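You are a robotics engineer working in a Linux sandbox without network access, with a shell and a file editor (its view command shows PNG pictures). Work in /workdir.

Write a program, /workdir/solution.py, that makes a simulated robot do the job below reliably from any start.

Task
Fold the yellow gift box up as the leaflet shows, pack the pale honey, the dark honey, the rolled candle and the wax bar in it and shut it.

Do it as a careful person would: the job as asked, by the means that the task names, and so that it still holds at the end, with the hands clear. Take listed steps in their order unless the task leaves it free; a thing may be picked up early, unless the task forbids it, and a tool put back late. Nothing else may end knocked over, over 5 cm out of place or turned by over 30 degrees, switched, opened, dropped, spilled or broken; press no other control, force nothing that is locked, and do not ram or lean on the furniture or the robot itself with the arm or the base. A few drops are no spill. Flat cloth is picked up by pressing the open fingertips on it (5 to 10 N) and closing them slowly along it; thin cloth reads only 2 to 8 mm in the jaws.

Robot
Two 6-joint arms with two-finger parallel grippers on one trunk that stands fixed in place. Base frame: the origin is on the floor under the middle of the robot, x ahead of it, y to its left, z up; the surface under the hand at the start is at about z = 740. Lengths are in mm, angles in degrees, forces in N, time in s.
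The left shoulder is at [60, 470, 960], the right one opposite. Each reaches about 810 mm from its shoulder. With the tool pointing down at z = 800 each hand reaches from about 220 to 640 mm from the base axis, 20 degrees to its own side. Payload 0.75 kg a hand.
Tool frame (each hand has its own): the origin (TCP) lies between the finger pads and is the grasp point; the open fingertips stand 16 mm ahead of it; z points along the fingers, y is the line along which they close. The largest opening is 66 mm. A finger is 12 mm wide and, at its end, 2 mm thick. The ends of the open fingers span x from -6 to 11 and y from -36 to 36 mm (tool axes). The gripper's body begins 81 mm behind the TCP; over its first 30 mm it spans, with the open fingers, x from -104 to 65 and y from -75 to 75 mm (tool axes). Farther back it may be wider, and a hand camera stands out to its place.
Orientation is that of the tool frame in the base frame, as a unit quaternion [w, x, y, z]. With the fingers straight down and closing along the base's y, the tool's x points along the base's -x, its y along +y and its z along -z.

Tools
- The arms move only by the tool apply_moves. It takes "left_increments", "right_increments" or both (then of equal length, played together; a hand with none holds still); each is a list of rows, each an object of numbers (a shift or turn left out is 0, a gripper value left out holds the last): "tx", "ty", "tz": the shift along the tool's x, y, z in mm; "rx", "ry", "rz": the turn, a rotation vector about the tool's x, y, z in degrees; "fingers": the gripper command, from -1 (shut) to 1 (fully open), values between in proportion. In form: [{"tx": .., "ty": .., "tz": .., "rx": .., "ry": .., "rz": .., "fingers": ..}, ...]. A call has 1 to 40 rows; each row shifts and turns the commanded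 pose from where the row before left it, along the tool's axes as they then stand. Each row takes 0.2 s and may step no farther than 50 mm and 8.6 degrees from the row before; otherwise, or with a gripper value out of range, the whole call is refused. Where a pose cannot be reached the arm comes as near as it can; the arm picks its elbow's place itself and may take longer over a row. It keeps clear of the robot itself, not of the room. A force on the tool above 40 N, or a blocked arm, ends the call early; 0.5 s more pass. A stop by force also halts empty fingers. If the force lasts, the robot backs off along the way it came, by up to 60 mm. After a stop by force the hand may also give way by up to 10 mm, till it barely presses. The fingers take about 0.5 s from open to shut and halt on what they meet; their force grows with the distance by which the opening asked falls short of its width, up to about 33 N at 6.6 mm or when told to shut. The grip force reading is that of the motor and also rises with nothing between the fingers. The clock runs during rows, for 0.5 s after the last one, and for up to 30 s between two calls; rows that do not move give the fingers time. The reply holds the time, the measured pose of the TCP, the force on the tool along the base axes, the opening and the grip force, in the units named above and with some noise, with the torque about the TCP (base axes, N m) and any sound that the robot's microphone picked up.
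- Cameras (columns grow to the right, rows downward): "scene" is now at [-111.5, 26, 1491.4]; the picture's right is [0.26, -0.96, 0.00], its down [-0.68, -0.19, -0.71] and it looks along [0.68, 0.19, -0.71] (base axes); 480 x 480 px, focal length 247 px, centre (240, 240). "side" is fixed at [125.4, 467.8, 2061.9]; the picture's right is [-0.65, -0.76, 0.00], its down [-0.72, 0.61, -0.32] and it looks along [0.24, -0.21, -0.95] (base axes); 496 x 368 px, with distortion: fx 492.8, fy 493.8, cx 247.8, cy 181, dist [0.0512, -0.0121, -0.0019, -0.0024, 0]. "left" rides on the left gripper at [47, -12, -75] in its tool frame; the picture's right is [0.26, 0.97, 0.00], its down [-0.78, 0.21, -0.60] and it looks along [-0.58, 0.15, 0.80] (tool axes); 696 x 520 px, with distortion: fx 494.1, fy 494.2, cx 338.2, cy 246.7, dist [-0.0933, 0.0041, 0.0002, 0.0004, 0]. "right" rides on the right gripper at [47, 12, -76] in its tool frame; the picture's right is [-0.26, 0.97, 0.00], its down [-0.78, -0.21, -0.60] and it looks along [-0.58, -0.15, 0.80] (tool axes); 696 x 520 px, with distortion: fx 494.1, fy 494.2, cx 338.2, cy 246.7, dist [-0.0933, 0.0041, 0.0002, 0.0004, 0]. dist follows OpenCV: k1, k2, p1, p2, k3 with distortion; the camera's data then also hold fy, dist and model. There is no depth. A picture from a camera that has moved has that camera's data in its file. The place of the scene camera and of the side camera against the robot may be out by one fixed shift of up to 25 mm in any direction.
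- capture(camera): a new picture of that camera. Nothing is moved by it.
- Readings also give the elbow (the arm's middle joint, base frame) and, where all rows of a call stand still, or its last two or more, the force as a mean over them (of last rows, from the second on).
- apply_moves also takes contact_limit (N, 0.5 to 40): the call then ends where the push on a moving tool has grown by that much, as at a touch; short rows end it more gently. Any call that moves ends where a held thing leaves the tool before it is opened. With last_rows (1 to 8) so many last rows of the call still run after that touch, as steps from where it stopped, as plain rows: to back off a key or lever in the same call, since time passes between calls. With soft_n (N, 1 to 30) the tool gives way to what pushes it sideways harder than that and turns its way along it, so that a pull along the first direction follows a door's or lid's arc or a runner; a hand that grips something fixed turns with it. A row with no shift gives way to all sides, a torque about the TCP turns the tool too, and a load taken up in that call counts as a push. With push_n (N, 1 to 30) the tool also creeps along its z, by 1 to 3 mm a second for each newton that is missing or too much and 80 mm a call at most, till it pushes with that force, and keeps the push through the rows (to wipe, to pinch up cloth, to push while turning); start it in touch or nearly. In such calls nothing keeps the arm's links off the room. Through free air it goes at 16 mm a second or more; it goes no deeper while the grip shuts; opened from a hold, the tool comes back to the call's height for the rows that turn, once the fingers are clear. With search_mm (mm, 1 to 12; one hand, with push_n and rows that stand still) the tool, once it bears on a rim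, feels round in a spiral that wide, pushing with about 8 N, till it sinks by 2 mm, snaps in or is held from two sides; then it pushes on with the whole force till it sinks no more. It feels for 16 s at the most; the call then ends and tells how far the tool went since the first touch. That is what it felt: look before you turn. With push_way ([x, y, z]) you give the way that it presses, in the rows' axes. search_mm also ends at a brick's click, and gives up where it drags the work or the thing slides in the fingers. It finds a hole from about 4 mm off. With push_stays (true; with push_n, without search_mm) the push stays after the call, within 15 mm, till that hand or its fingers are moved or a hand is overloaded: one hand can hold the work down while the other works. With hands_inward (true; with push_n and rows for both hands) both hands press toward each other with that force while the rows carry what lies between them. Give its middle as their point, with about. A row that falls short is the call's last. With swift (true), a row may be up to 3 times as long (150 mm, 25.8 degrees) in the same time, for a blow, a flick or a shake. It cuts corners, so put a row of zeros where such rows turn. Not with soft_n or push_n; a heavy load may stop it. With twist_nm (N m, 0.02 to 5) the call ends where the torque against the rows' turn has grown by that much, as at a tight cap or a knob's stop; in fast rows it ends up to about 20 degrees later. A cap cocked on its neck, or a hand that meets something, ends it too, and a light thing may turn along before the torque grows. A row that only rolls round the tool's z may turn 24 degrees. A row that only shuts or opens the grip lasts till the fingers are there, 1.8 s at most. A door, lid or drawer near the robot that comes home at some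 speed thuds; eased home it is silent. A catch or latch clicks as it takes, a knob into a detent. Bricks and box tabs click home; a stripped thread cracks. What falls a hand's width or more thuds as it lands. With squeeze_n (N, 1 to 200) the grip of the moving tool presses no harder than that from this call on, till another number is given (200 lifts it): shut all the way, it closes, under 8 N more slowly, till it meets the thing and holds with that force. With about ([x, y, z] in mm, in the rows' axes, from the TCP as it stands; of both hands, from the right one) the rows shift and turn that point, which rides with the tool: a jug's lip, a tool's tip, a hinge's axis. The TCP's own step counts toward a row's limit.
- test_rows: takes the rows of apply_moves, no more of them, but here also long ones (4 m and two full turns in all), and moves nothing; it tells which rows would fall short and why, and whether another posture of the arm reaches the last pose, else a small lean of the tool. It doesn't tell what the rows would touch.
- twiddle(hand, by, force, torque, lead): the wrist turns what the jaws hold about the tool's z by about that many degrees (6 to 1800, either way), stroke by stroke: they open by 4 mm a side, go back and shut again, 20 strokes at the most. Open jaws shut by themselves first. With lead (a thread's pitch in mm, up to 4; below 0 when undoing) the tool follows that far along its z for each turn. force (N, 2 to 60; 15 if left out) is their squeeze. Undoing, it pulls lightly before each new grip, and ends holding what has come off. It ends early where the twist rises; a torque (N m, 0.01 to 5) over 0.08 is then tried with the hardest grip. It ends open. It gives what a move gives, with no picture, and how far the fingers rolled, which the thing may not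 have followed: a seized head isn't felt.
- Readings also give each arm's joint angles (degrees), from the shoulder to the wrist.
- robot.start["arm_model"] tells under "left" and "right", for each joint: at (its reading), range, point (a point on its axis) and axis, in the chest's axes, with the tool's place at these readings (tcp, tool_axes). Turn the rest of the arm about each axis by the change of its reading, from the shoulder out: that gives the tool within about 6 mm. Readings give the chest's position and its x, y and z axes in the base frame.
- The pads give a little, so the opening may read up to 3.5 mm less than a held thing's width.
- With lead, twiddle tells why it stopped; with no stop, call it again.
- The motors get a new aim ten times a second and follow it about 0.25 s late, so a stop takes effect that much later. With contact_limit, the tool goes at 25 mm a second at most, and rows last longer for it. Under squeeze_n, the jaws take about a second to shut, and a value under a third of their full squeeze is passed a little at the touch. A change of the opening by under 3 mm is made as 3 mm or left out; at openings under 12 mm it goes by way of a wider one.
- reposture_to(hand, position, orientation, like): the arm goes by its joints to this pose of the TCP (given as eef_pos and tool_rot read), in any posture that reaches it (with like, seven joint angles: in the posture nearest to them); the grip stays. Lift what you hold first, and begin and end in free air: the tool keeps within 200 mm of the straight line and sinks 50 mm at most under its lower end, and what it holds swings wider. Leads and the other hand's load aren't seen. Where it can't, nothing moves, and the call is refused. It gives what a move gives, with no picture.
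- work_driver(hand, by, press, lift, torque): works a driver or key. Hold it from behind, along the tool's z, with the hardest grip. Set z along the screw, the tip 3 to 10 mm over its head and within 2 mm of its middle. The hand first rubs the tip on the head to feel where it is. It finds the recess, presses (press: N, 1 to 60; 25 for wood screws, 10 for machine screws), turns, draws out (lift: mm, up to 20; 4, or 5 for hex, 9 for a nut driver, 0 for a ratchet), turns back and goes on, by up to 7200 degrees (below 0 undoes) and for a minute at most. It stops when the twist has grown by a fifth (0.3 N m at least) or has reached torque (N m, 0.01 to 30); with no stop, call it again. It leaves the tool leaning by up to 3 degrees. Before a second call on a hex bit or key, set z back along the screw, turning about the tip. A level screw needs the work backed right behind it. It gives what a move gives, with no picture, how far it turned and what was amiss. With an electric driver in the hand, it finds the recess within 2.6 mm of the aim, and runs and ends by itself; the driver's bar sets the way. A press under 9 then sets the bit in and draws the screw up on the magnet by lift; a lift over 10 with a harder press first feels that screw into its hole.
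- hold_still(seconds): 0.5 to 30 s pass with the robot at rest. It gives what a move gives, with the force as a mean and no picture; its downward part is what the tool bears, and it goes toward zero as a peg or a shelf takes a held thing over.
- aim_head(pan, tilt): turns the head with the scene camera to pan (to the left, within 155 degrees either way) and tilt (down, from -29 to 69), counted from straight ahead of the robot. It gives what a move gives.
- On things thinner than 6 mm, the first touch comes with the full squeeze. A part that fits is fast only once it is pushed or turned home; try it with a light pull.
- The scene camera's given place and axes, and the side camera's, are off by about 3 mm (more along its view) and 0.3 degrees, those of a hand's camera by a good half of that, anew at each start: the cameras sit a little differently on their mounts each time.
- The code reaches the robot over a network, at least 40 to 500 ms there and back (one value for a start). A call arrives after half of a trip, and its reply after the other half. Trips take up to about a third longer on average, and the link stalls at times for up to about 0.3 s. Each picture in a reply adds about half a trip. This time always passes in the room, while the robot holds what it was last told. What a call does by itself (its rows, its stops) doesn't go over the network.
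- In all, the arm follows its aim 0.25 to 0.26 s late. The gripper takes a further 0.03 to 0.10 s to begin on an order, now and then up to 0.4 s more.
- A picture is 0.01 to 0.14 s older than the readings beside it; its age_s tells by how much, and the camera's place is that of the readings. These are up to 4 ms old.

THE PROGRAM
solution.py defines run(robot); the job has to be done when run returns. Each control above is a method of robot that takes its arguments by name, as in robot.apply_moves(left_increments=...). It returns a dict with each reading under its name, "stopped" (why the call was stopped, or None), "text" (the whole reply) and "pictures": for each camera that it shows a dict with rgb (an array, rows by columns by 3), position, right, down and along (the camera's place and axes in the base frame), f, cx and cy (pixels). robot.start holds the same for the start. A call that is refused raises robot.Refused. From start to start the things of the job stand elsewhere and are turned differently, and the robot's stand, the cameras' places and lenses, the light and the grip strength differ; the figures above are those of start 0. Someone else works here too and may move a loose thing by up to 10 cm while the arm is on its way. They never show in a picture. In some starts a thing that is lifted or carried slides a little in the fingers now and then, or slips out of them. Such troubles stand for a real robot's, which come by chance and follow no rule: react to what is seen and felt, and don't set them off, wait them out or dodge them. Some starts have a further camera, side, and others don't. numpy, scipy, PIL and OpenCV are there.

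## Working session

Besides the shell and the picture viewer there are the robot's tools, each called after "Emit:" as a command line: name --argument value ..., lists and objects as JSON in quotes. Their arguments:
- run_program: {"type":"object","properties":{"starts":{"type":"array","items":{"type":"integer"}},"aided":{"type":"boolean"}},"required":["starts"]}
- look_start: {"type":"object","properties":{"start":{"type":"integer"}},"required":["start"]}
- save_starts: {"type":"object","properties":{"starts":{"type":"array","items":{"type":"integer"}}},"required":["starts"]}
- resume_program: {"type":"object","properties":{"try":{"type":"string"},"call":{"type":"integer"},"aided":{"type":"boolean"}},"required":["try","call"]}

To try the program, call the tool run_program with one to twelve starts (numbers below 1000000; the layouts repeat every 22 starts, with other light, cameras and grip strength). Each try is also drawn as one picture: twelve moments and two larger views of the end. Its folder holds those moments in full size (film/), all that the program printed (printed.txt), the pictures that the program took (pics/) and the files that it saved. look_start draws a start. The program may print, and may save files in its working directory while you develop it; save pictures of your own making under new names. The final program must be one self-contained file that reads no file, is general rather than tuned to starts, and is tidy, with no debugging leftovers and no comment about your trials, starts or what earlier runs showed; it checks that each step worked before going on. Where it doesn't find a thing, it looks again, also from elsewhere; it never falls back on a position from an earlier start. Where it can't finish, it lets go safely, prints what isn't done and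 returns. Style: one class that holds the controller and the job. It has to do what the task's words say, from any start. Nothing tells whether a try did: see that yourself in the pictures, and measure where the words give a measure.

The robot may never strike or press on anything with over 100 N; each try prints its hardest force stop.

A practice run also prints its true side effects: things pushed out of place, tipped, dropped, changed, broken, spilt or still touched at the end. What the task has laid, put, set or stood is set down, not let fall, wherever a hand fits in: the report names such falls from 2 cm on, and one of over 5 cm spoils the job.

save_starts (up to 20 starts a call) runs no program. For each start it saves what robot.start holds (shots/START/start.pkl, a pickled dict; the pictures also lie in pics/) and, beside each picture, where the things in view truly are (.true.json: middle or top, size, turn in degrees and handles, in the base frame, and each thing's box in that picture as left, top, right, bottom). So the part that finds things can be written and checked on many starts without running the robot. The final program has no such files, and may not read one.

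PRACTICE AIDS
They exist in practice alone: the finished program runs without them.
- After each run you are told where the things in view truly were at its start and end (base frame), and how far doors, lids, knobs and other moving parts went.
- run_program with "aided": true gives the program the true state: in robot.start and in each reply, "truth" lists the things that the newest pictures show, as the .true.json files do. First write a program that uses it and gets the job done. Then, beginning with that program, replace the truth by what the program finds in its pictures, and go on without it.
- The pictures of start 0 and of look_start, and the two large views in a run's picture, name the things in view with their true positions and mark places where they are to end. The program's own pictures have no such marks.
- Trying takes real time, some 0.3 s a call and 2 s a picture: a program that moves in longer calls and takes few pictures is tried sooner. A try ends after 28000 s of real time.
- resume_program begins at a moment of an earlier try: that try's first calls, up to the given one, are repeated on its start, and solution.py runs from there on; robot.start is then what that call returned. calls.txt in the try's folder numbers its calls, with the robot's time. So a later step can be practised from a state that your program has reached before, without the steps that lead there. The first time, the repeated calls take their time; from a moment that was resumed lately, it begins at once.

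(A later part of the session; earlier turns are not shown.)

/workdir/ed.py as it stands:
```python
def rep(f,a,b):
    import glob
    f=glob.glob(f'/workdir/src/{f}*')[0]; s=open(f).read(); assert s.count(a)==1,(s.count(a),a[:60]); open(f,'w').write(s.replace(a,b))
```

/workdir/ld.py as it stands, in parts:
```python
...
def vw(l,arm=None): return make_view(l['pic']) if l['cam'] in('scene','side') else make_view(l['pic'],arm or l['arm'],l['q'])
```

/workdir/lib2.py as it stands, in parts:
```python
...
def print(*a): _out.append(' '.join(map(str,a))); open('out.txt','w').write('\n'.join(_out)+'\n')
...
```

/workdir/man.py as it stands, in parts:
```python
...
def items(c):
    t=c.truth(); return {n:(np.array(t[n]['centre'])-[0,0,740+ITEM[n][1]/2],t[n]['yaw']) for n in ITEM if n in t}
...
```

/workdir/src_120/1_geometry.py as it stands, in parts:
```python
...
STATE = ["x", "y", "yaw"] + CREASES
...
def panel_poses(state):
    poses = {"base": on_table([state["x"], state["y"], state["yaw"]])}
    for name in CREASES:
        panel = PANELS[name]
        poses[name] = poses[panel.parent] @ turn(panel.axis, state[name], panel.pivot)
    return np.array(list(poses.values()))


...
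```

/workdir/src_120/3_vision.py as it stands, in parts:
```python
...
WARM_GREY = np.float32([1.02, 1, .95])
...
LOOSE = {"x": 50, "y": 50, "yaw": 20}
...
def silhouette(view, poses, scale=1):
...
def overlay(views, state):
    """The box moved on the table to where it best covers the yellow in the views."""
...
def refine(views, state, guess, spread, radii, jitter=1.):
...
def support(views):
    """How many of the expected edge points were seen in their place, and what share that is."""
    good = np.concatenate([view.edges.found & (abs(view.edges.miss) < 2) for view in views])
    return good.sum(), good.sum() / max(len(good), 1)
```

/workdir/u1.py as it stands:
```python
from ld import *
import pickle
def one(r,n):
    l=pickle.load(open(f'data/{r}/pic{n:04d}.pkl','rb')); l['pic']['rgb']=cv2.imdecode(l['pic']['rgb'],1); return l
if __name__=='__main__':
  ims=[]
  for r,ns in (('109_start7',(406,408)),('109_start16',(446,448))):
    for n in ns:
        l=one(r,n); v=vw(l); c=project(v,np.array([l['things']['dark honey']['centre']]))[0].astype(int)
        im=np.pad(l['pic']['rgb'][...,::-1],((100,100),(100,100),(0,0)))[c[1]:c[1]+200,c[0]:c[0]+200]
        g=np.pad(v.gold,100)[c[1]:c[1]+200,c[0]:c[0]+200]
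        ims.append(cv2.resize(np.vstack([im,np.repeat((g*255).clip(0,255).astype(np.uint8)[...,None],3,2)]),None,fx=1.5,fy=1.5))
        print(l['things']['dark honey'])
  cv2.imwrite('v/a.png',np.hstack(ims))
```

View /workdir/v/a.png

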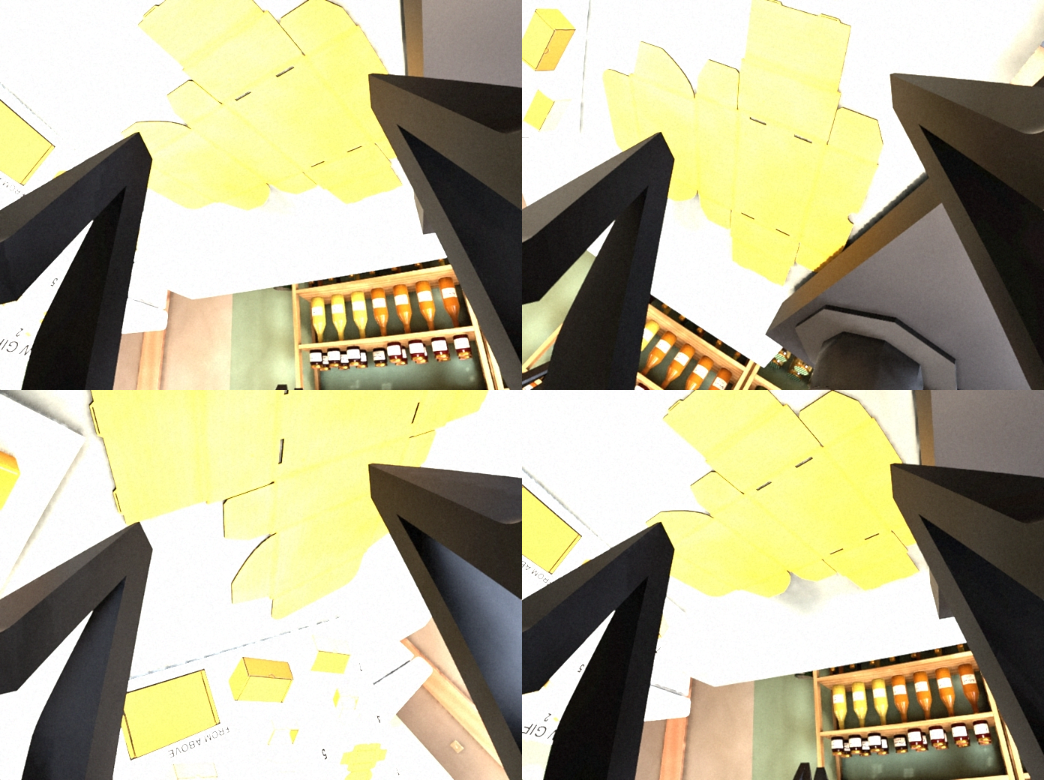

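```bash
cd /workdir && cat src/4_room.py; ls data | wc -l; ls data | sed 's/_.*//' | sort | uniq -c | tail -22; nproc
```

```text
# ---------------------------------------------------------------- seeing the room

BOARD, BOARD_SPOTS = 8, lattice((-40, 40), (-50, 50), [0])
LEAFLET_LEAN, LEAFLET_WIDTH, LEAFLET_DEPTH, LEAFLET_HEIGHT = 36, 420, 193, 265
LEAST_MATCH = {"pale honey": .58, "dark honey": .58, "rolled candle": .62, "wax bar": .66}
PALENESS = {"pale honey": 1, "dark honey": -1}
MAP_X, MAP_Y = np.arange(0, 1000, 5), np.arange(-700, 900, 5)
MAP = lattice(MAP_X, MAP_Y, [TABLE_Z]).reshape(len(MAP_X), len(MAP_Y), 3)


def find_pattern(image, outlines):
    """The place on the map at which flat shapes cover an image's high values best, and how well they do."""
    image, best = np.pad(image, 62), (None, -np.inf)
    for yaw in range(-180, 180, 3):
        shape = np.zeros((125, 125), np.float32)
        for outline in outlines:
            cv2.fillConvexPoly(shape, (apply(turn(Z, yaw), outline)[:, 1::-1] / 5 + 62).round().astype(np.int32), 1)
        agreement = cv2.matchTemplate(image, 2 * shape - cv2.dilate(shape, np.ones((7, 7))), cv2.TM_CCORR) / shape.sum()
        i, j = np.unravel_index(agreement.argmax(), agreement.shape)
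        best = max(best, (np.array([MAP_X[i], MAP_Y[j], yaw], float), agreement[i, j]), key=lambda option: option[1])
    return best


def find_blank(view):
    return find_pattern(sample(view.card, project(view, MAP)), [panel.corners for panel in PANELS.values()])


def free_spots(tint):
    """How much each place of a map looks like a small tinted thing that stands free."""
    return cv2.blur(tint, (5, 5)) - cv2.medianBlur((255 * tint).astype(np.uint8), 17) / np.float32(255) * 1.5


def yellow_spots(view):
    return free_spots(sample(view.gold, project(view, MAP + 35 * Z)))


def find_board(view):
    """The place of the board, told by the four things on it, and how clearly the three faintest of them show."""
    spots = yellow_spots(view)
    places = lattice(MAP_X[::2], MAP_Y[::2], range(0, 180, 10))
    cells = ((apply(on_table(part), BOARD_SPOTS)[..., 1::-1] - (MAP_Y[0], MAP_X[0])) / 5 for part in np.array_split(places, 20))
    scores = np.concatenate([np.sort(sample(spots, part))[:, :3].mean(1) for part in cells])
    return places[scores.argmax()], scores.max()


def resting(name, place):
    """The pose of a thing at a place: x, y, yaw, the height of what it rests on, and whether it lies on its side."""
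    tipped = shift(z=GOODS[name].width / 2) @ turn(Y, 90) @ shift(z=-GOODS[name].grip[2])
    return shift(z=place[3]) @ on_table(place[:3]) @ (tipped if place[4] else SAME)


def body(name, place, whole):
    """Points round a thing, or round its yellow part alone."""
    solid = GOODS[name].solid
    return apply(resting(name, place), np.vstack([solid, solid * (1, 1, 0)]) if whole else solid)


def outline_match(views, name, place, bands):
    """What share of a thing's outline shows, tested at these distances in pixels to either side.

    It is the outline of the yellow part of a standing thing, and that of the whole of a lying one.
    """
    solid = body(name, place, place[4])
    total = shown = 0
    for view in views:
        image = view.colour if place[4] else view.gold
        hull = cv2.convexHull(project(view, solid).astype(np.float32))[:, 0]
        hull = np.vstack([hull, hull[:1]])
        run = np.r_[0, np.cumsum(norm(np.diff(hull, axis=0)))]
        points = np.stack([np.interp(np.linspace(0, run[-1], 60, endpoint=False), run, values) for values in hull.T], 1)
        normals = unit((np.roll(points, -1, 0) - np.roll(points, 1, 0)) @ [[0, -1], [1, 0]])
        inside, outside = (sample(image, points + way * normals * np.reshape(bands, (-1, 1, 1))) for way in (-1, 1))
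        seen = sample(view.open, points)
        total, shown = total + (np.tanh(5 * (inside - outside)) * seen).mean(), shown + seen.mean()
    return total / max(shown, .9 - .3 * place[4])


def lid_shows(views, name, place):
    """How yellow the upper side of a lying thing is at its top end."""
    points = apply(resting(name, place), drum(GOODS[name].width / 2, [GOODS[name].solid[:, 2].max() - 4]))
    return np.mean([sample(view.tint, project(view, points[points[:, 2] > points[:, 2].mean() + 8])) for view in views])


def clear_views(views, name, place):
    return [view for view in views if sample(view.open, project(view, body(name, place, place[4]))).mean() > .8 - .3 * place[4]]


def match_good(views, name, spot, lying):
    """The place near a spot at which a thing matches best, on the board or on the table, and how well."""
    matches = []
    for yaw, height in lattice(range(0, 360, 45) if lying else (0, 60, 120) if name == "wax bar" else [0], (0, BOARD)):
        place = np.r_[spot[:2] - 10 * lying * np.array([cos(yaw), sin(yaw)]), yaw, height, lying]
        for bands, step in ((3, 7, 12), 6), ((1.5, 3), 1):
            place, score = climb(lambda at: outline_match(views, name, at, bands), place, (step, step, 2 * step, 0, 0), 3)
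        matches.append((place, score + (lying and lid_shows(views, name, place))))
    place, _ = max(matches, key=lambda match: match[1])
    scores = [climb(lambda at: outline_match([view], name, at, (1.5, 3)) - .02 * norm(at - place), place, (1, 1, 0, 0, 0), 2)[1]
              for view in clear_views(views, name, place)]
    return place, np.mean(scores or [0])


def still_there(view, name, place):
    """Whether a close view shows a thing within a few millimetres of its place."""
    nearby = place + lattice((-4, 0, 4), (-4, 0, 4), [0], (-2, 2), [0])
    return max(outline_match([view], name, spot, (4, 8, 14)) for spot in nearby) > (.35 if place[4] else .45)


def paleness(views, place):
    """Above 0 if the side of a jar is yellowish, below 0 if it is reddish."""
    points = apply(resting("pale honey", place), drum(18, (14, 18, 22, 26)))
    values = [[0]]
    for view in views:
        pixels = project(view, points[unit(points[:, :2] - place[:2]) @ unit(view.camera[:2, 3] - place[:2]) > .5])
        red, green, blue = sample(view.rgb, pixels)[sample(view.open, pixels) > .9].T
        values.append((green - (red + blue) / 2) / (red + 10) - .012)
    return np.concatenate(values).mean()


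def peaks_near(spots, least, middle):
    return MAP[(spots > least) & (spots == cv2.dilate(spots, np.ones((11, 11)))) & (norm(MAP[..., :2] - middle[:2]) < 220)]


def blot_out(view, state, room, names):
    """Hides the box, the leaflet and the named things in a view."""
    mask = silhouette(view, panel_poses(state))
    leaflet = on_leaflet(room.leaflet, *lattice((-LEAFLET_WIDTH / 2, LEAFLET_WIDTH / 2), (0, 300)).T)
    for points in [leaflet] + [body(name, room.goods[name], True) for name in names]:
        cv2.fillConvexPoly(mask, cv2.convexHull(project(view, points).astype(np.int32)), 1)
    view.open[cv2.dilate(mask, np.ones((7, 7))) > 0] = 0


def find_lying(views, name, middle):
    """The place, under its name, at which the views show a round thing on its side."""
    colours = [sample(view.colour * view.open, project(view, MAP + 25 * Z)).clip(0, 1) for view in views]
    peaks = peaks_near(np.mean([free_spots(colour) for colour in colours], 0), .12, middle)
    matches = [match_good(views, name, peak, True) for peak in peaks]
    merits = [score - norm((place - middle)[:2]) / 1500 - (lid_shows(views, name, place) < .25) for place, score in matches]
    return {name: matches[np.argmax(merits)][0]} if max(merits, default=0) > .48 else {}


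def find_goods(views, names, middle):
    """The places of those of the named things that the views show standing round a point."""
    peaks = peaks_near(np.max([yellow_spots(view) for view in views], 0), .1, middle)
    matches = [[match_good(views, name, peak, False) for peak in peaks] for name in names]
    merits = [[score - LEAST_MATCH[name] + min(30 * PALENESS.get(name, 0) * paleness(views, place), 0) for place, score in row]
              for name, row in zip(names, matches)]
    pairs = zip(*linear_sum_assignment(np.maximum(merits, 0), maximize=True))
    return {names[row]: matches[row][column][0] for row, column in pairs if merits[row][column] > 0}


def board_under(goods, guess):
    """The place of the board that puts most of the goods on their spots."""
    def nearness(place):
        spots = apply(on_table(place), BOARD_SPOTS)[:, :2]
        return -sum(np.log(25 + norm(spots - good[:2]).min() ** 2) for good in goods.values())

    return max((climb(nearness, guess + (0, 0, yaw), (8, 8, 8), 4) for yaw in range(0, 180, 30)), key=lambda peak: peak[1])[0]


def on_leaflet(places, across, up):
    return apply(on_table(places), np.c_[up * sin(LEAFLET_LEAN), across, up * cos(LEAFLET_LEAN)])


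def leaflet_likeness(views, places, pitch):
    """How well a leaflet, white with three rows of three yellow drawings, fits the views with its foot at each place."""
    across, up = lattice(np.arange(-200, 201, pitch), np.arange(5, 280, pitch)).T
    aside, above = abs(wrap(across * 360 / 135)) * 135 / 360, abs(wrap((up - 49) * 360 / 92)) * 92 / 360
    drawn = np.where(up < 95, (aside / 53) ** 3 + (above / 34) ** 3 < 1, .6 * (np.hypot(aside / 31, above / 36) < 1))
    total = shown = 0
    for view in views:
        tint, seen = (sample(image, project(view, on_leaflet(places, across, up))) for image in (view.tint, view.open))
        count = seen.sum(-1, keepdims=True) + 1e-6
        a, b = (seen * (values - (values * seen).sum(-1, keepdims=True) / count) for values in (tint, drawn))
        total = total + count[..., 0] * (a * b).sum(-1) / np.sqrt((a * a + 1e-3 * seen).sum(-1) * (b * b).sum(-1) + 1e-6)
        shown = shown + count[..., 0]
    return total / (shown + .15 * len(drawn))


def find_leaflet(view):
    places = lattice(np.arange(400, 950, 20), np.arange(-300, 700, 20), np.arange(-45, 46, 15))
    scores = np.concatenate([leaflet_likeness([view], part, 20) for part in np.array_split(places, 20)])
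    peaks = [climb(lambda place: leaflet_likeness([view], place, 10), places[index], (8, 8, 4), 3)
             for index in np.argsort(-scores)[:12]]
    return max(peaks, key=lambda peak: peak[1])


def find_table(view, inside):
    """The outline of the part of the table that the view shows round a point on it, as rows (nx, ny, offset)."""
    rgb, card = (sample(image, project(view, MAP)) for image in (view.rgb, view.card))
    grey = (rgb.min(2) > .72 * rgb.max(2)) & (rgb.max(2) > 95)
    top = cv2.morphologyEx((grey | (card > 0)).astype(np.uint8), cv2.MORPH_CLOSE, np.ones((3, 3)))
    top = cv2.morphologyEx(top * (MAP[..., 0] > 230), cv2.MORPH_OPEN, np.ones((7, 7)))
    labels = cv2.connectedComponents(top)[1]
    label = np.bincount(labels[(norm(MAP[..., :2] - inside) < 150) & (top > 0)]).argmax()
    return ConvexHull(MAP[labels == label][:, :2]).equations


def gap_to_tray(points):
    """How far points of the box frame keep from the folded box and its upright lid."""
    blocks = ((0, 0, 0), (60, 96, 66)), ((80, 0, 0), (26, 138, 232))
    return np.min([(abs(points - middle) - half).max(-1) for middle, half in blocks], 0)


def clearance(room, points):
    """How far each point keeps from the leaflet, the goods, their board, the robot's deck and the left arm's foot."""
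    height = points[..., 2] - TABLE_Z
    deck = np.maximum(points[..., 0] - 185, np.maximum(height - 93, 40 - height))
    foot = np.maximum(norm(points[..., :2] - (60, 470)) - 90, 40 - height)
    behind, across, _ = np.moveaxis(apply(invert(on_table(room.leaflet)), points), -1, 0)
    leaflet = np.max([height * sin(LEAFLET_LEAN) - behind * cos(LEAFLET_LEAN), -behind, behind - LEAFLET_DEPTH,
                      abs(across) - LEAFLET_WIDTH / 2, height - LEAFLET_HEIGHT], 0)
    gaps = [deck, foot, leaflet] + [np.maximum(norm(points[..., :2] - place[:2]) - 22, 2 * (height - place[3] - 39))
                                    for place in room.goods.values()]
    if room.board is not None:
        beside = (abs(apply(invert(on_table(room.board)), points)[..., :2]) - (80, 100)).max(-1)
        gaps.append(np.maximum(beside, 5 * (height - BOARD)))
    return np.min(gaps, 0)


112
      6 097
      5 098
      4 099
      4 100
      1 102
      1 103
      1 104
      3 105
      4 106
      1 107
     10 108
     10 109
      1 110
      4 111
     10 112
      3 113
     10 114
     10 115
      3 117
      8 119
     10 120
      1 rooms.pkl
2
```

```bash
cd /workdir && cat > x1.py <<'E'
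from u1 import *
import os
from multiprocessing import Pool
def f(r):
    out={}
    for p in sorted(glob.glob(f'data/{r}/pic*.pkl'))[:13]:
        n=int(p[-8:-4])
        if n>45: break
        try: l=one(r,n)
        except Exception as e: return None
        if l['cam']=='scene' and 'scene' in out: continue
        v=vw(l); T={**dict.fromkeys(STATE,0.),**l['T']}
        m=cv2.erode(silhouette(v,panel_poses(T)),np.ones((15,15) if l['cam']!='scene' else (5,5),np.uint8))*v.open>0
        if m.sum()<100: continue
        out.setdefault(l['cam'],[]).append((np.median(v.tint[m]),np.median(v.yellow[m]),*np.median(l['pic']['rgb'][m],0)))
    return r,{k:np.median(v,0) for k,v in out.items()}
if __name__=='__main__':
    seen={}
    for r in sorted(os.listdir('data')):
        if r[:3].isdigit() and int(r[:3])>=100 and glob.glob(f'data/{r}/pic0008.pkl'): seen[r.split('start')[1]]=r
    with Pool(4) as P: R=[x for x in P.map(f,seen.values()) if x]
    np.set_printoptions(precision=2)
    for cam in 'scene','left','right':
        L=sorted((o[cam].tolist(),r) for r,o in R if cam in o)
        print(cam,len(L))
        for v,r in L[:7]+L[len(L)//2:len(L)//2+1]+L[-2:]: print('  ',r,np.array(v))
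E
python3 x1.py
```

```text
scene 66
   114_start54 [  0.44 123.89 255.   255.   119.  ]
   109_start1 [  0.45 123.98 255.   240.   110.  ]
   112_start31 [  0.49 140.35 255.   240.   107.  ]
   119_start114 [  0.5  141.56 255.   249.   106.  ]
   113_start7 [  0.5  137.24 255.   240.    96.  ]
   114_start45 [  0.5  137.27 255.   235.   100.  ]
   119_start111 [  0.51 136.54 248.   213.    93.  ]
   112_start39 [  0.55 146.63 233.   202.    79.  ]
   106_start5 [  0.56 154.15 255.   216.    80.  ]
   115_start78 [  0.56 152.33 245.   204.    78.  ]
left 66
   114_start51 [  0.52 142.84 255.   237.    96.  ]
   112_start24 [  0.55 132.1  209.   177.    69.  ]
   119_start114 [  0.55 130.85 204.   175.    68.  ]
   109_start1 [  0.55 143.33 233.   200.    83.  ]
   120_start124 [  0.55 128.01 196.   162.    58.  ]
   115_start64 [  0.56 138.32 255.   197.    71.  ]
   109_start12 [  0.56 139.99 255.   205.    75.  ]
   112_start25 [  0.56 148.08 248.   203.    74.  ]
   120_start118 [  0.57 144.62 229.   186.    67.  ]
   115_start78 [  0.57 148.54 239.   195.    69.  ]
right 66
   120_start124 [  0.22  64.51 255.   255.   164.  ]
   119_start111 [  0.48 131.91 255.   235.   106.  ]
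   114_start51 [  0.5  138.03 255.   229.    98.  ]
   113_start18 [  0.51 143.32 255.   252.   103.  ]
   109_start1 [  0.52 140.55 245.   215.    94.  ]
   112_start31 [  0.53 147.2  255.   233.    98.  ]
   115_start60 [  0.53 143.31 255.   231.    91.  ]
   120_start125 [  0.56 151.71 249.   213.    82.  ]
   109_start15 [  0.57 139.53 237.   188.    66.  ]
   114_start44 [  0.57 151.47 248.   207.    79.  ]
```

Emit:
save_starts --starts '[1000,1001,1002,1003,1004,1005,1006,1007,1008,1009,1010,1011,1012,1013,1014,1015,1016,1017,1018,124]'

```text
shots/1000: start.pkl, pics/000_scene.true.json, pics/000_right.true.json, pics/000_left.true.json, pics/000_side.true.json
shots/1001: start.pkl, pics/000_scene.true.json, pics/000_right.true.json, pics/000_left.true.json, pics/000_side.true.json
shots/1002: start.pkl, pics/000_scene.true.json, pics/000_right.true.json, pics/000_left.true.json, pics/000_side.true.json
shots/1003: start.pkl, pics/000_scene.true.json, pics/000_right.true.json, pics/000_left.true.json, pics/000_side.true.json
shots/1004: start.pkl, pics/000_scene.true.json, pics/000_right.true.json, pics/000_left.true.json, pics/000_side.true.json
shots/1005: start.pkl, pics/000_scene.true.json, pics/000_right.true.json, pics/000_left.true.json, pics/000_side.true.json
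shots/1006: start.pkl, pics/000_scene.true.json, pics/000_right.true.json, pics/000_left.true.json, pics/000_side.true.json
shots/1007: start.pkl, pics/000_scene.true.json, pics/000_right.true.json, pics/000_left.true.json, pics/000_side.true.json
shots/1008: start.pkl, pics/000_scene.true.json, pics/000_right.true.json, pics/000_left.true.json, pics/000_side.true.json
shots/1009: start.pkl, pics/000_scene.true.json, pics/000_right.true.json, pics/000_left.true.json, pics/000_side.true.json
shots/1010: start.pkl, pics/000_scene.true.json, pics/000_right.true.json, pics/000_left.true.json, pics/000_side.true.json
shots/1011: start.pkl, pics/000_scene.true.json, pics/000_right.true.json, pics/000_left.true.json, pics/000_side.true.json
shots/1012: start.pkl, pics/000_scene.true.json, pics/000_right.true.json, pics/000_left.true.json, pics/000_side.true.json
shots/1013: start.pkl, pics/000_scene.true.json, pics/000_right.true.json, pics/000_left.true.json, pics/000_side.true.json
shots/1014: start.pkl, pics/000_scene.true.json, pics/000_right.true.json, pics/000_left.true.json, pics/000_side.true.json
shots/1015: start.pkl, pics/000_scene.true.json, pics/000_right.true.json, pics/000_left.true.json, pics/000_side.true.json
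shots/1016: start.pkl, pics/000_scene.true.json, pics/000_right.true.json, pics/000_left.true.json, pics/000_side.true.json
shots/1017: start.pkl, pics/000_scene.true.json, pics/000_right.true.json, pics/000_left.true.json, pics/000_side.true.json
shots/1018: start.pkl, pics/000_scene.true.json, pics/000_right.true.json, pics/000_left.true.json, pics/000_side.true.json
shots/124: start.pkl, pics/000_scene.true.json, pics/000_right.true.json, pics/000_left.true.json, pics/000_side.true.json
```

```bash
cd /workdir; ls shots | tr '\n' ' '; ls shots/124 shots/124/pics; df -h . | tail -1
```

```text
0 1 10 1000 1001 1002 1003 1004 1005 1006 1007 1008 1009 1010 1011 1012 1013 1014 1015 1016 1017 1018 11 12 124 13 14 15 16 17 18 19 2 3 4 5 6 7 8 9 shots/124:
pics
start.pkl

shots/124/pics:
000_left.json
000_left.png
000_left.true.json
000_right.json
000_right.png
000_right.true.json
000_scene.json
000_scene.png
000_scene.true.json
000_side.json
000_side.png
000_side.true.json
/dev/vda        252G   28G   55G  34% /
```

```bash
cd /workdir && cat > x2.py <<'E'
import cv2,glob,numpy as np
S={}
for d in glob.glob('shots/*')+sorted(glob.glob('runs/*_start*')):
    k=d.split('start')[-1].split('/')[-1]
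    if k.isdigit() and k not in S and glob.glob(d+'/pics/000_left.png') and not glob.glob(d+'/resum*'): S[k]=d
print(len(S))
ims=[]
for cam in 'scene','left','right':
    L=[]
    for k,d in S.items():
        im=cv2.imread(f'{d}/pics/000_{cam}.png'); L.append((round((im.min(2)>250).mean(),2),round(im.mean()),k))
    L.sort(); print(cam,L[-8:]); print('   dark',sorted(L,key=lambda x:x[1])[:5], 'median',np.median([x[1] for x in L]))
    ims.append(np.hstack([cv2.resize(cv2.imread(f'{S[k]}/pics/000_{cam}.png'),(260,200)) for k in [x[2] for x in L[-3:]]+['124',min(L,key=lambda x:x[1])[2]]]))
cv2.imwrite('v/a.png',np.vstack(ims))
E
python3 x2.py
```

```text
94
scene [(np.float64(0.01), 125, '1012'), (np.float64(0.01), 128, '25'), (np.float64(0.01), 132, '6'), (np.float64(0.02), 106, '103'), (np.float64(0.02), 111, '27'), (np.float64(0.02), 127, '45'), (np.float64(0.03), 128, '114'), (np.float64(0.11), 138, '54')]
   dark [(np.float64(0.0), 71, '21'), (np.float64(0.0), 82, '118'), (np.float64(0.0), 91, '102'), (np.float64(0.0), 92, '16'), (np.float64(0.0), 92, '9')] median 107.0
left [(np.float64(0.06), 144, '45'), (np.float64(0.08), 129, '1009'), (np.float64(0.08), 141, '28'), (np.float64(0.08), 144, '0'), (np.float64(0.08), 149, '26'), (np.float64(0.1), 142, '78'), (np.float64(0.1), 151, '105'), (np.float64(0.11), 146, '1014')]
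   dark [(np.float64(0.0), 100, '107'), (np.float64(0.0), 104, '114'), (np.float64(0.0), 107, '10'), (np.float64(0.0), 107, '115'), (np.float64(0.0), 109, '41')] median 130.0
right [(np.float64(0.01), 156, '1012'), (np.float64(0.02), 140, '18'), (np.float64(0.03), 129, '41'), (np.float64(0.03), 138, '54'), (np.float64(0.03), 139, '27'), (np.float64(0.04), 146, '19'), (np.float64(0.05), 134, '120'), (np.float64(0.12), 152, '124')]
   dark [(np.float64(0.0), 80, '112'), (np.float64(0.0), 80, '5'), (np.float64(0.0), 83, '123'), (np.float64(0.0), 85, '1018'), (np.float64(0.0), 86, '17')] median 120.0
```

View /workdir/v/a.png

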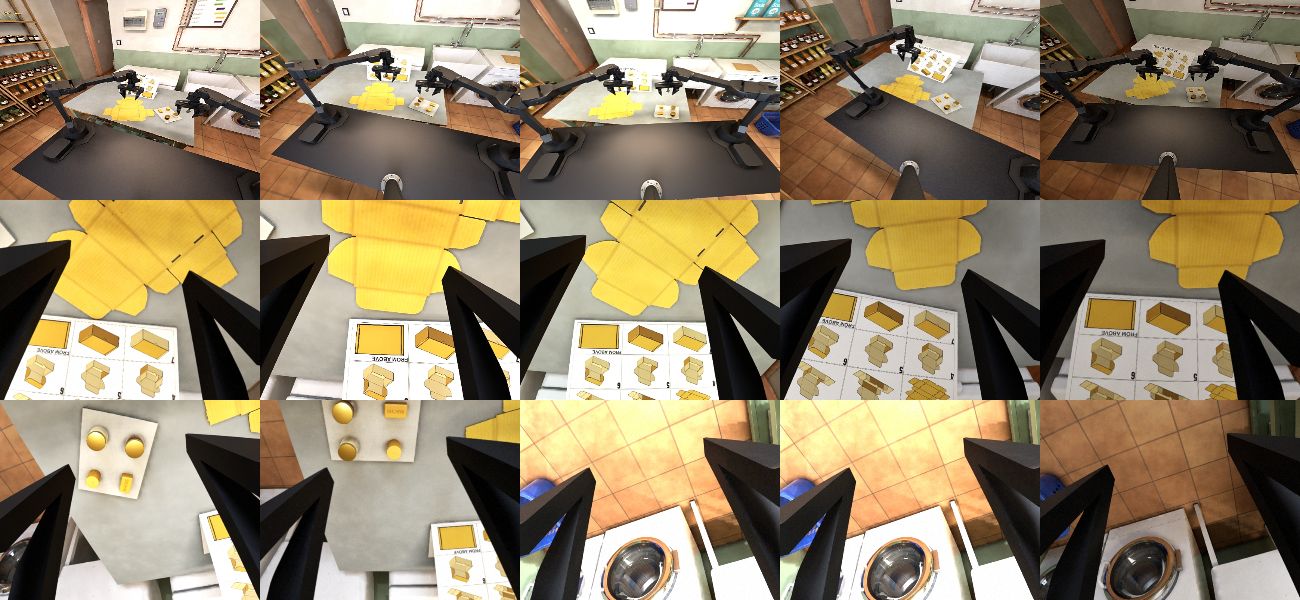

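```bash
cd /workdir && python3 - <<'E'
from ed import rep
rep(3,'''    Its `gold` is its yellow tint together with the white gleams on the jars' lids.
    """
    rgb = picture["rgb"].astype(np.float32)
    cast = np.median(np.vstack([rgb[(rgb.min(2) > .6 * rgb.max(2)) & (rgb.max(2) > 90)], np.ones((500, 3), np.float32)]), 0)
    rgb *= cast[1] / cast * WARM_GREY
    yellow = np.maximum(np.minimum(rgb[..., 0], 1.15 * rgb[..., 1]) - rgb[..., 2], 0)
''','''    Its `gold` is its yellow tint together with the white gleams on the jars' lids.
    """
    rgb, yellow = true_colours(picture["rgb"].astype(np.float32))
''')
rep(3,'''def make_view(picture, arm=None, q=None):''','''def true_colours(rgb):
    """A picture without its colour cast, and how yellow it is; yellow that too much light has bleached is restored."""
    bleached = (rgb[..., :2].min(2) > 244) & (rgb[..., 2] < 205)
    grey = (rgb.min(2) > .6 * rgb.max(2)) & (rgb.max(2) > 90) & ~bleached
    cast = np.median(np.vstack([rgb[grey], np.ones((500, 3), np.float32)]), 0)
    rgb = rgb * cast[1] / cast * WARM_GREY
    yellow = np.maximum(np.minimum(rgb[..., 0], 1.15 * rgb[..., 1]) - rgb[..., 2], 0)
    gain = CARD_YELLOW / np.median(np.append(yellow[bleached], np.full(1000, CARD_YELLOW)))
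    return rgb, np.maximum(yellow, np.minimum(yellow * gain, CARD_YELLOW))


def make_view(picture, arm=None, q=None):''')
rep(3,'''WARM_GREY = np.float32([1.02, 1, .95])''','''WARM_GREY, CARD_YELLOW = np.float32([1.02, 1, .95]), np.float32(150)''')
E
python3 x1.py; cat > x3.py <<'E'
from u1 import *
for n in 29,31,33,58,60,62:
    l=one('120_start124',n); v=vw(l); rough=overlay([v],l['state']); refine([v], rough, rough, LOOSE, (24, 14, 8, 5, 3, 3), jitter=20); print(n,support([v]),v.yellow.dtype,v.rgb.dtype)
E
python3 x3.py
```

```text
scene 66
   109_start1 [  0.45 123.98 255.   240.   110.  ]
   113_start7 [  0.5  137.24 255.   240.    96.  ]
   114_start45 [  0.5  137.27 255.   235.   100.  ]
   119_start111 [  0.51 136.54 248.   213.    93.  ]
   114_start51 [  0.51 141.06 250.   217.    97.  ]
   112_start31 [  0.52 148.42 255.   240.   107.  ]
   114_start54 [  0.52 148.39 255.   255.   119.  ]
   112_start39 [  0.55 146.63 233.   202.    79.  ]
   106_start5 [  0.56 154.15 255.   216.    80.  ]
   115_start78 [  0.56 152.33 245.   204.    78.  ]
left 66
   114_start51 [  0.54 150.   255.   237.    96.  ]
   112_start24 [  0.55 132.1  209.   177.    69.  ]
   119_start114 [  0.55 130.85 204.   175.    68.  ]
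   109_start1 [  0.55 143.33 233.   200.    83.  ]
   120_start124 [  0.55 128.01 196.   162.    58.  ]
   115_start64 [  0.56 138.32 255.   197.    71.  ]
   109_start12 [  0.56 139.99 255.   205.    75.  ]
   112_start25 [  0.56 148.08 248.   203.    74.  ]
   120_start118 [  0.57 144.62 229.   186.    67.  ]
   115_start78 [  0.57 148.54 239.   195.    69.  ]
right 66
   120_start124 [  0.5  144.44 255.   255.   164.  ]
   109_start1 [  0.53 149.76 245.   215.    94.  ]
   113_start18 [  0.53 150.   255.   252.   103.  ]
   109_start12 [  0.54 144.6  254.   218.    87.  ]
   114_start51 [  0.54 150.   255.   229.    98.  ]
   112_start31 [  0.54 150.02 255.   233.    98.  ]
   115_start64 [  0.54 146.45 247.   216.    94.  ]
   120_start125 [  0.56 151.71 249.   213.    82.  ]
   109_start15 [  0.57 139.53 237.   188.    66.  ]
   114_start44 [  0.57 151.47 248.   207.    79.  ]
29 (np.int64(203), np.float64(0.7546468401486989)) float32 float32
31 (np.int64(263), np.float64(0.8322784810126582)) float32 float32
33 (np.int64(163), np.float64(0.7688679245283019)) float32 float32
58 (np.int64(211), np.float64(0.7728937728937729)) float32 float32
60 (np.int64(263), np.float64(0.8511326860841424)) float32 float32
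62 (np.int64(177), np.float64(0.8194444444444444)) float32 float32
```

```bash
cd /workdir && ./lg 120 120 465 500 xx; grep -n "^#" data/120_start120/out.txt | tail -5
```

```text
465 take [201 -462 17] e [-0.9 -0.9 -0.8] F [-7 3 4] w 65.9 box[9 -1 1]-1/0 
466 settle [201 -462 17] e [0.5 -0.6 -0.7] F [-2 1 -2] w 65.9 box[9 -1 1]-1/0 
467 grip [201 -462 17] e [1.1 -1.4 0.3] F [-1 1 0] w 30.7 box[9 -1 1]-1/0 
468 convey [-25 -170 108] e [-0.7 1.6 -0.4] F [1 0 -6] w 30.7 box[9 -1 1]-1/0 
469 pack [-5 -15 65] e [-1.3 0.9 0. ] F [-5 -4 2] w 30.7 box[9 -1 1]-1/0 
470 set_down [-5 -15 26] e [-1.5 0. -0.9] F [0 2 3] w 30.7 box[9 -1 1]-1/0 
471 settle [-5 -15 26] e [-1.7 -0.7 -1.9] F [4 5 -5] w 30.7 box[9 -1 1]-1/0 
472 settle [-5 -15 26] e [1.1 0.3 0.7] F [-1 1 -4] w 30.7 box[9 -1 1]-1/0 
473 set_down [-5 -15 20] e [0.6 1.2 0.1] F [-4 -4 4] w 30.7 box[9 -1 1]-1/0 
474 grip [-5 -15 20] e [1.3 1.2 0.2] F [-4 -4 4] w 38.7 box[9 -1 1]-1/0 
475 set_down [-5 -15 95] e [-0.2 -0.4 0.5] F [0 -1 -6] w 38.7 box[9 -1 1]-1/0 
476 travel [-108 -87 280] e [1.4 -1.5 1.4] F [5 5 1] w 65.8 box[9 -1 1]-1/0 
LOOK 1 [456.3 512.8 -36.1] d [-5.4 6.8 0.6]
#477 step23 pack['wax bar'] t=1218
478 travel [147 -587 185] e [-1.9 -2.8 -6.7] F [4 -2 2] w 65.8 box[9 -2 1]-1/0 
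480 travel [204 -496 185] e [0.7 -2.2 0.5] F [-9 4 -1] w 65.8 box[9 -2 1]-1/0 
GOODS left wax [312.8 -104.5 71.5 8. 0. ] d[1.8 1.5]
TRUE wax [311. -106. 758.] tilt 0
482 travel [238 -553 76] e [-0.3 -1.5 -0.3] F [1 -1 3] w 65.8 box[9 -2 1]-1/0 
STILL wax bar True 0.70
484 take [248 -583 14] e [-1.1 -2.7 1. ] F [-11 6 2] w 65.8 box[9 -2 1]-1/0 
485 settle [248 -583 14] e [-0.7 -1.8 0.2] F [-9 4 3] w 65.8 box[9 -2 1]-1/0 
486 settle [248 -583 14] e [0.1 -0.6 0.1] F [-10 3 3] w 65.8 box[9 -2 1]-1/0 
487 grip [248 -583 14] e [1.8 -0.1 -0.3] F [8 -2 9] w 25.3 box[9 -2 1]-1/0 
488 convey [-17 -170 97] e [0.1 0.5 0.9] F [2 0 -6] w 25.3 box[-48 22 1]-36/0 bw=91
489 pack [3 48 54] e [0.2 14.2 17.4] F [-9 -4 17] w 25.3 box[20 194 7]-43/5 rlw=13 lid=36
490 STOP row 2 (left hand): the force on the tool passed its limit at 83 N (the readings are from [9 68 63] e [0. 0. 0.] F [-1 -3 5] w 25.1 box[42 187
FAIL pack ('wax bar',) row 2 (left hand): the force on the tool passed its limit at 83 N (the readings
491 convey [248 -583 34] e [29.9 124.3 -13.6] F [-13 3 2] w 25.1 box[267 61 2]-71/0 
492 convey [248 -583 34] e [-2.6 7.1 -17.8] F [-13 5 2] w 25.1 box[267 61 2]-71/0 
493 set_down [248 -583 20] e [1.6 4.5 -6.4] F [-13 7 10] w 25.3 box[267 61 2]-71/0 
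494 settle [248 -583 20] e [0.3 1.6 -5.3] F [-4 2 -2] w 25.1 box[267 61 2]-71/0 
495 settle [248 -583 20] e [-0.4 0.1 -5.2] F [13 -5 -3] w 25.1 box[267 61 2]-71/0 
496 set_down [248 -583 14] e [2.1 -0.1 -0.1] F [1 1 7] w 25.1 box[267 61 2]-71/0 
497 grip [248 -583 14] e [2.4 0.1 -0.4] F [-9 4 7] w 33.4 box[267 61 2]-71/0 
498 set_down [248 -583 89] e [0.2 1.3 -5.5] F [1 1 -4] w 33.1 box[267 61 2]-71/0 
499 travel [226 -574 291] e [2.7 0.1 -3.5] F [2 -1 -4] w 33.1 box[267 61 2]-71/0 
500 reposture [226 -574 291] e [-298.8 515.5 6.9] F [6 5 3] w 33.1 box[268 61 2]-71/0 rlw=4 lid=21
369:#353 step19 carry['packing'] t=906
381:#362 step20 pack['pale honey'] t=928
422:#402 step21 pack['dark honey'] t=1029
463:#439 step22 pack['rolled candle'] t=1126
502:#477 step23 pack['wax bar'] t=1218
```

```bash
cd /workdir && ./lg 120 122 378 412 xx; grep -n "HAND_CORNERS =" -B3 -A6 src/*.py; grep -n "def packing_path" -B32 -A14 src/2_grips.py; grep -n "^STAGES" -B16 -A22 src/2_grips.py
```

```text
378 grip [-58 0 21] e [1.7 0.9 2.1] F [1 1 0] w 29.6 box[-1 2 1]1/0 
379 carry [-60 0 61] e [-0. 1.6 1.3] F [-1 -1 -6] w 29.6 box[-1 2 1]1/0 
380 travel [-107 -89 279] e [-1. 1.4 0.6] F [5 6 1] w 65.6 box[-1 2 1]1/0 
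LOOK 1 [459.9 360. -57.9] d [-1.5 -1.8 -0.8]
PLACE packing [459.9 360. -57.9] -> [459.9 360. -57.9] [29.8 29.8]
#381 step20 pack['pale honey'] t=858
382 travel [282 -273 184] e [1.4 -0.1 1.2] F [19 1 2] w 65.6 box[-1 2 1]1/0 
384 travel [273 -165 185] e [0.3 0. -3.1] F [-13 -3 -2] w 65.6 box[-1 2 1]1/0 
GOODS left pale [477.8 -53.5 3.5 8. 0. ] d[-3.2 -3.5]
TRUE pale [481. -50. 767.] tilt 0
386 travel [322 -212 85] e [0.9 0.3 -0.8] F [3 0 3] w 65.6 box[-1 2 1]1/0 
STILL pale honey True 0.75
388 take [363 -204 28] e [-1.6 2.4 -1.4] F [-13 -1 2] w 65.6 box[-1 2 1]1/0 
389 settle [363 -204 28] e [0.8 2. 0.1] F [-13 0 2] w 65.6 box[-1 2 1]1/0 
390 settle [363 -204 28] e [2.6 -0.4 1.3] F [7 1 -5] w 65.6 box[-1 2 1]1/0 
391 grip [363 -204 28] e [2.3 -0.9 1.3] F [5 1 0] w 36.8 box[-1 2 1]1/0 
392 convey [8 -170 111] e [1.5 1.6 -21.7] F [-1 1 -5] w 36.8 box[-68 -1 1]-36/0 lid=2
393 convey [8 -170 111] e [1.6 0.5 -0.6] F [0 0 -5] w 36.8 box[-68 -1 1]-36/0 
394 pack [28 -40 68] e [0.7 -1.1 0.2] F [-5 -4 3] w 36.8 box[-104 53 1]-43/0 
395 set_down [28 -40 29] e [-1. -1. -0.8] F [-2 -2 3] w 36.8 box[-107 55 1]-43/0 
396 settle [28 -40 29] e [0.2 0.7 -1.7] F [4 5 -6] w 36.8 box[-108 56 1]-43/0 
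397 settle [28 -40 29] e [-0.8 -0. -0.3] F [0 0 -6] w 36.8 box[-108 56 1]-43/0 
398 set_down [28 -40 23] e [0.4 0.7 -0.5] F [-4 -3 3] w 36.8 box[-108 56 1]-43/0 
399 grip [28 -40 23] e [0. 0.3 -0.9] F [1 0 0] w 44.8 box[-108 56 1]-43/0 
400 set_down [28 -40 98] e [1.8 0.8 1.6] F [1 1 -6] w 44.8 box[-108 56 1]-43/0 
401 travel [-108 -89 279] e [2.6 -0.7 1.6] F [0 1 -5] w 66.0 box[-108 56 1]-43/0 
LOOK 1 [448.7 480.1 -101.4] d [-1.1 -1.1 -0.4]
FAIL pack ('pale honey',) the pale honey has missed the box
403 travel [-12 -93 300] e [1.6 1.5 -0.9] F [2 -6 -5] w 66.0 box[-1 1 1]0/0 
404 travel [910 93 300] e [-0.2 -0.3 -4.1] F [-2 6 0] w 66.0 box[-1 1 1]0/0 
405 travel [19 -127 279] e [1.3 1.3 -0.2] F [-2 6 2] w 66.0 box[-1 1 1]0/0 
LOOK 1 [447.1 479.6 -100.8] d [-2.7 -1.7 0.2]
PLACE packing [447.1 479.6 -100.8] -> [447.1 479.6 -100.8] [30. 30.]
407 travel [223 -68 269] e [3.6 -0.4 0.6] F [-3 -7 -2] w 66.0 box[-2 2 1]-0/0 
409 travel [69 -35 269] e [1.1 1.9 -0.8] F [1 -8 -4] w 66.0 box[-2 2 1]-0/0 
GOODS left pale [437. 321.8 15.5 0. 0. ] d[-2. -1.2]
TRUE pale [439. 323. 759.] tilt 0
411 travel [195 17 77] e [3.9 -1.3 0.8] F [1 2 3] w 66.0 box[-2 2 1]-0/0 
STILL pale honey True 0.78
src/1_geometry.py-146-# How far the readings may be off: six joint zeros, the shoulder's place, the camera's place and its turn.
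src/1_geometry.py-147-ERROR_SPREAD = np.r_[[3.] * 6, 8, 8, 3, [2.] * 3, [.2] * 3]
src/1_geometry.py-148-# Corners of the fingers, their rail, the motor mount, the camera and the wrist.
src/1_geometry.py:149:HAND_CORNERS = np.vstack([lattice((-6, 6), (-36, 36), (0,)), lattice((-9, 9), (-44, 44), (-28,)),
src/1_geometry.py-150-                          lattice((-29, 21), (-75, 75), (-97, -127)), lattice((-108,), (-28, 28), (-97, -135)),
src/1_geometry.py-151-                          lattice((61,), (-35, 0, 35), (-78, -125)), lattice((-39, 31), (-40, 40), (-240,))])
src/1_geometry.py-152-
src/1_geometry.py-153-
src/1_geometry.py-154-def chain(arm, q):
src/1_geometry.py-155-    """The TCP's pose at these joint angles, a point on each joint's axis, and the axes."""
94-        lengths = np.array([63, 6.9, length])
95-        path.append(side_pose(side, 93.3 + lengths @ cos(slopes), CARD / 2 + lengths @ sin(slopes), min(90 - slopes[2], 56)))
96-    return path
97-
98-
99-def yielding_path(side):
100-    """Straddles a curled side wall and follows it as it springs open."""
101-    return [turn(-side * X, angle, (0, 93.3 * side, CARD / 2)) @ side_pose(side, 54, 50, 5, -42)
102-            for angle in np.linspace(0, 38, 9)]
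103-
104-
105-def goods_grip(name, foot, heading, lean):
106-    return shift(*foot) @ turn(Z, heading) @ hand_pose(GOODS[name].grip, (sin(lean), 0, -cos(lean)))
107-
108-
109-def grips_on(name, lying, packing):
110-    """For packing, a standing thing is held as it goes into the box. A lying one is held so that it can be stood up."""
111-    if lying:
112-        return np.array([goods_grip(name, 0 * X, 0, 52), goods_grip(name, 0 * X, 0, 42) @ FLIP])
113-    leans = [GOODS[name].lean] if packing else range(10, 41, 10)
114-    step = 10 if name != "wax bar" else 180 if packing else 90
115-    return np.array([goods_grip(name, 0 * X, *way) for way in lattice(range(0, 360, step), leans)])
116-
117-
118-def makeshift_grips(name, lying):
119-    """A lying thing is gripped from above, to be turned round; a standing one far off is gripped flatter and askew."""
120-    if lying:
121-        return np.vstack(either_way([goods_grip(name, 0 * X, *way) for way in lattice((0, -15, 15), (90, 65, 115))]))
122-    ways = lattice(range(0, 360, 90 if name == "wax bar" else 30), (-15, 0, 15), (20, 40, 50))
123-    return np.array([goods_grip(name, 0 * X, heading + skew, lean) for heading, skew, lean in ways])
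124-
125-
126:def packing_path(name):
127-    """Comes in well over the right wall and down to the thing's place."""
128-    pose = goods_grip(name, (*GOODS[name].slot, CARD), 0, GOODS[name].lean)
129-    return [shift(-20, -170 - pose[1, 3], 88) @ pose, shift(-12, -40 - pose[1, 3], 88) @ pose, shift(-10, 0, 70) @ pose,
130-            shift(z=45) @ pose, pose]
131-
132-
133-def holding_pose(heading):
134-    """The shut right hand, lying nearly flat, bears on the box's front right corner."""
135-    return shift(-50, -89, 68) @ turn(Z, heading) @ hand_pose(10 * X, (sin(70), 0, -cos(70)), Z) @ turn(Z, 15)
136-
137-
138-def holding_path(pose):
139-    back = unit(pose[:3, 2] * (-1, -1, 0))
140-    return np.array([shift(*280 * back + 130 * Z) @ pose, shift(z=50) @ pose @ shift(z=-100), shift(z=5) @ pose @ shift(z=-70)])
209-        "ears": stage([[ear_pose(end, side, *keys) for keys in ear_stages(end, 3)] for end in (1, -1) for side in (1, -1)]
210-                      + [carrying], [box_corners(EARS_IN)]),
211-        "rocking": stage([[rocked(side, roll) @ rocking_grip(side, 90) for roll in range(0, 93, 23)] for side in (1, -1)],
212-                         [box_corners(EARS_IN)] + [apply(rocked(side, roll), box_corners({**EARS_IN, ("outer", side): roll}))
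213-                                                   for side in (1, -1) for roll in (45, 70, 92)]),
214-        "sides": stage([side_path(side, 42, 0, 0) + [side_pose(side, 50, 65, lean) for lean in (-40, -20, 0, 15)]
215-                        + [side_pose(side, 88, 18, lean) for lean in (6, -21)] for side in (1, -1)]
216-                       + [[back_ear_grip(1, 72, 78), back_ear_grip(1, 92, 90)], carrying], [box_corners(flaps_up)]),
217-        "packing": stage([packing_path(name) for name in GOODS] + [carrying],
218-                         [box_corners(TRAY), lattice((-100, -50, 0, 50), (-130, -160), [20])]),
219-        "wings": stage([[wing_pose(side, angle) for angle in range(0, 165, 20)] for side in (1, -1)] + [carrying],
220-                       [box_corners(TRAY)], helping=[[[holding_pose(heading)] for heading in HOLDING]]),
221-        "lid": stage([sum((either_way([tuck_pose(angle, slant) for angle in range(0, 106, 15)]) for slant in (0, 25, -25)), []),
222-                      either_way(closing_path(0, 56, 1)[0]), carrying], [box_corners(TRAY)])}
223-
224-
225:STAGES = stages()
226-
227-
```

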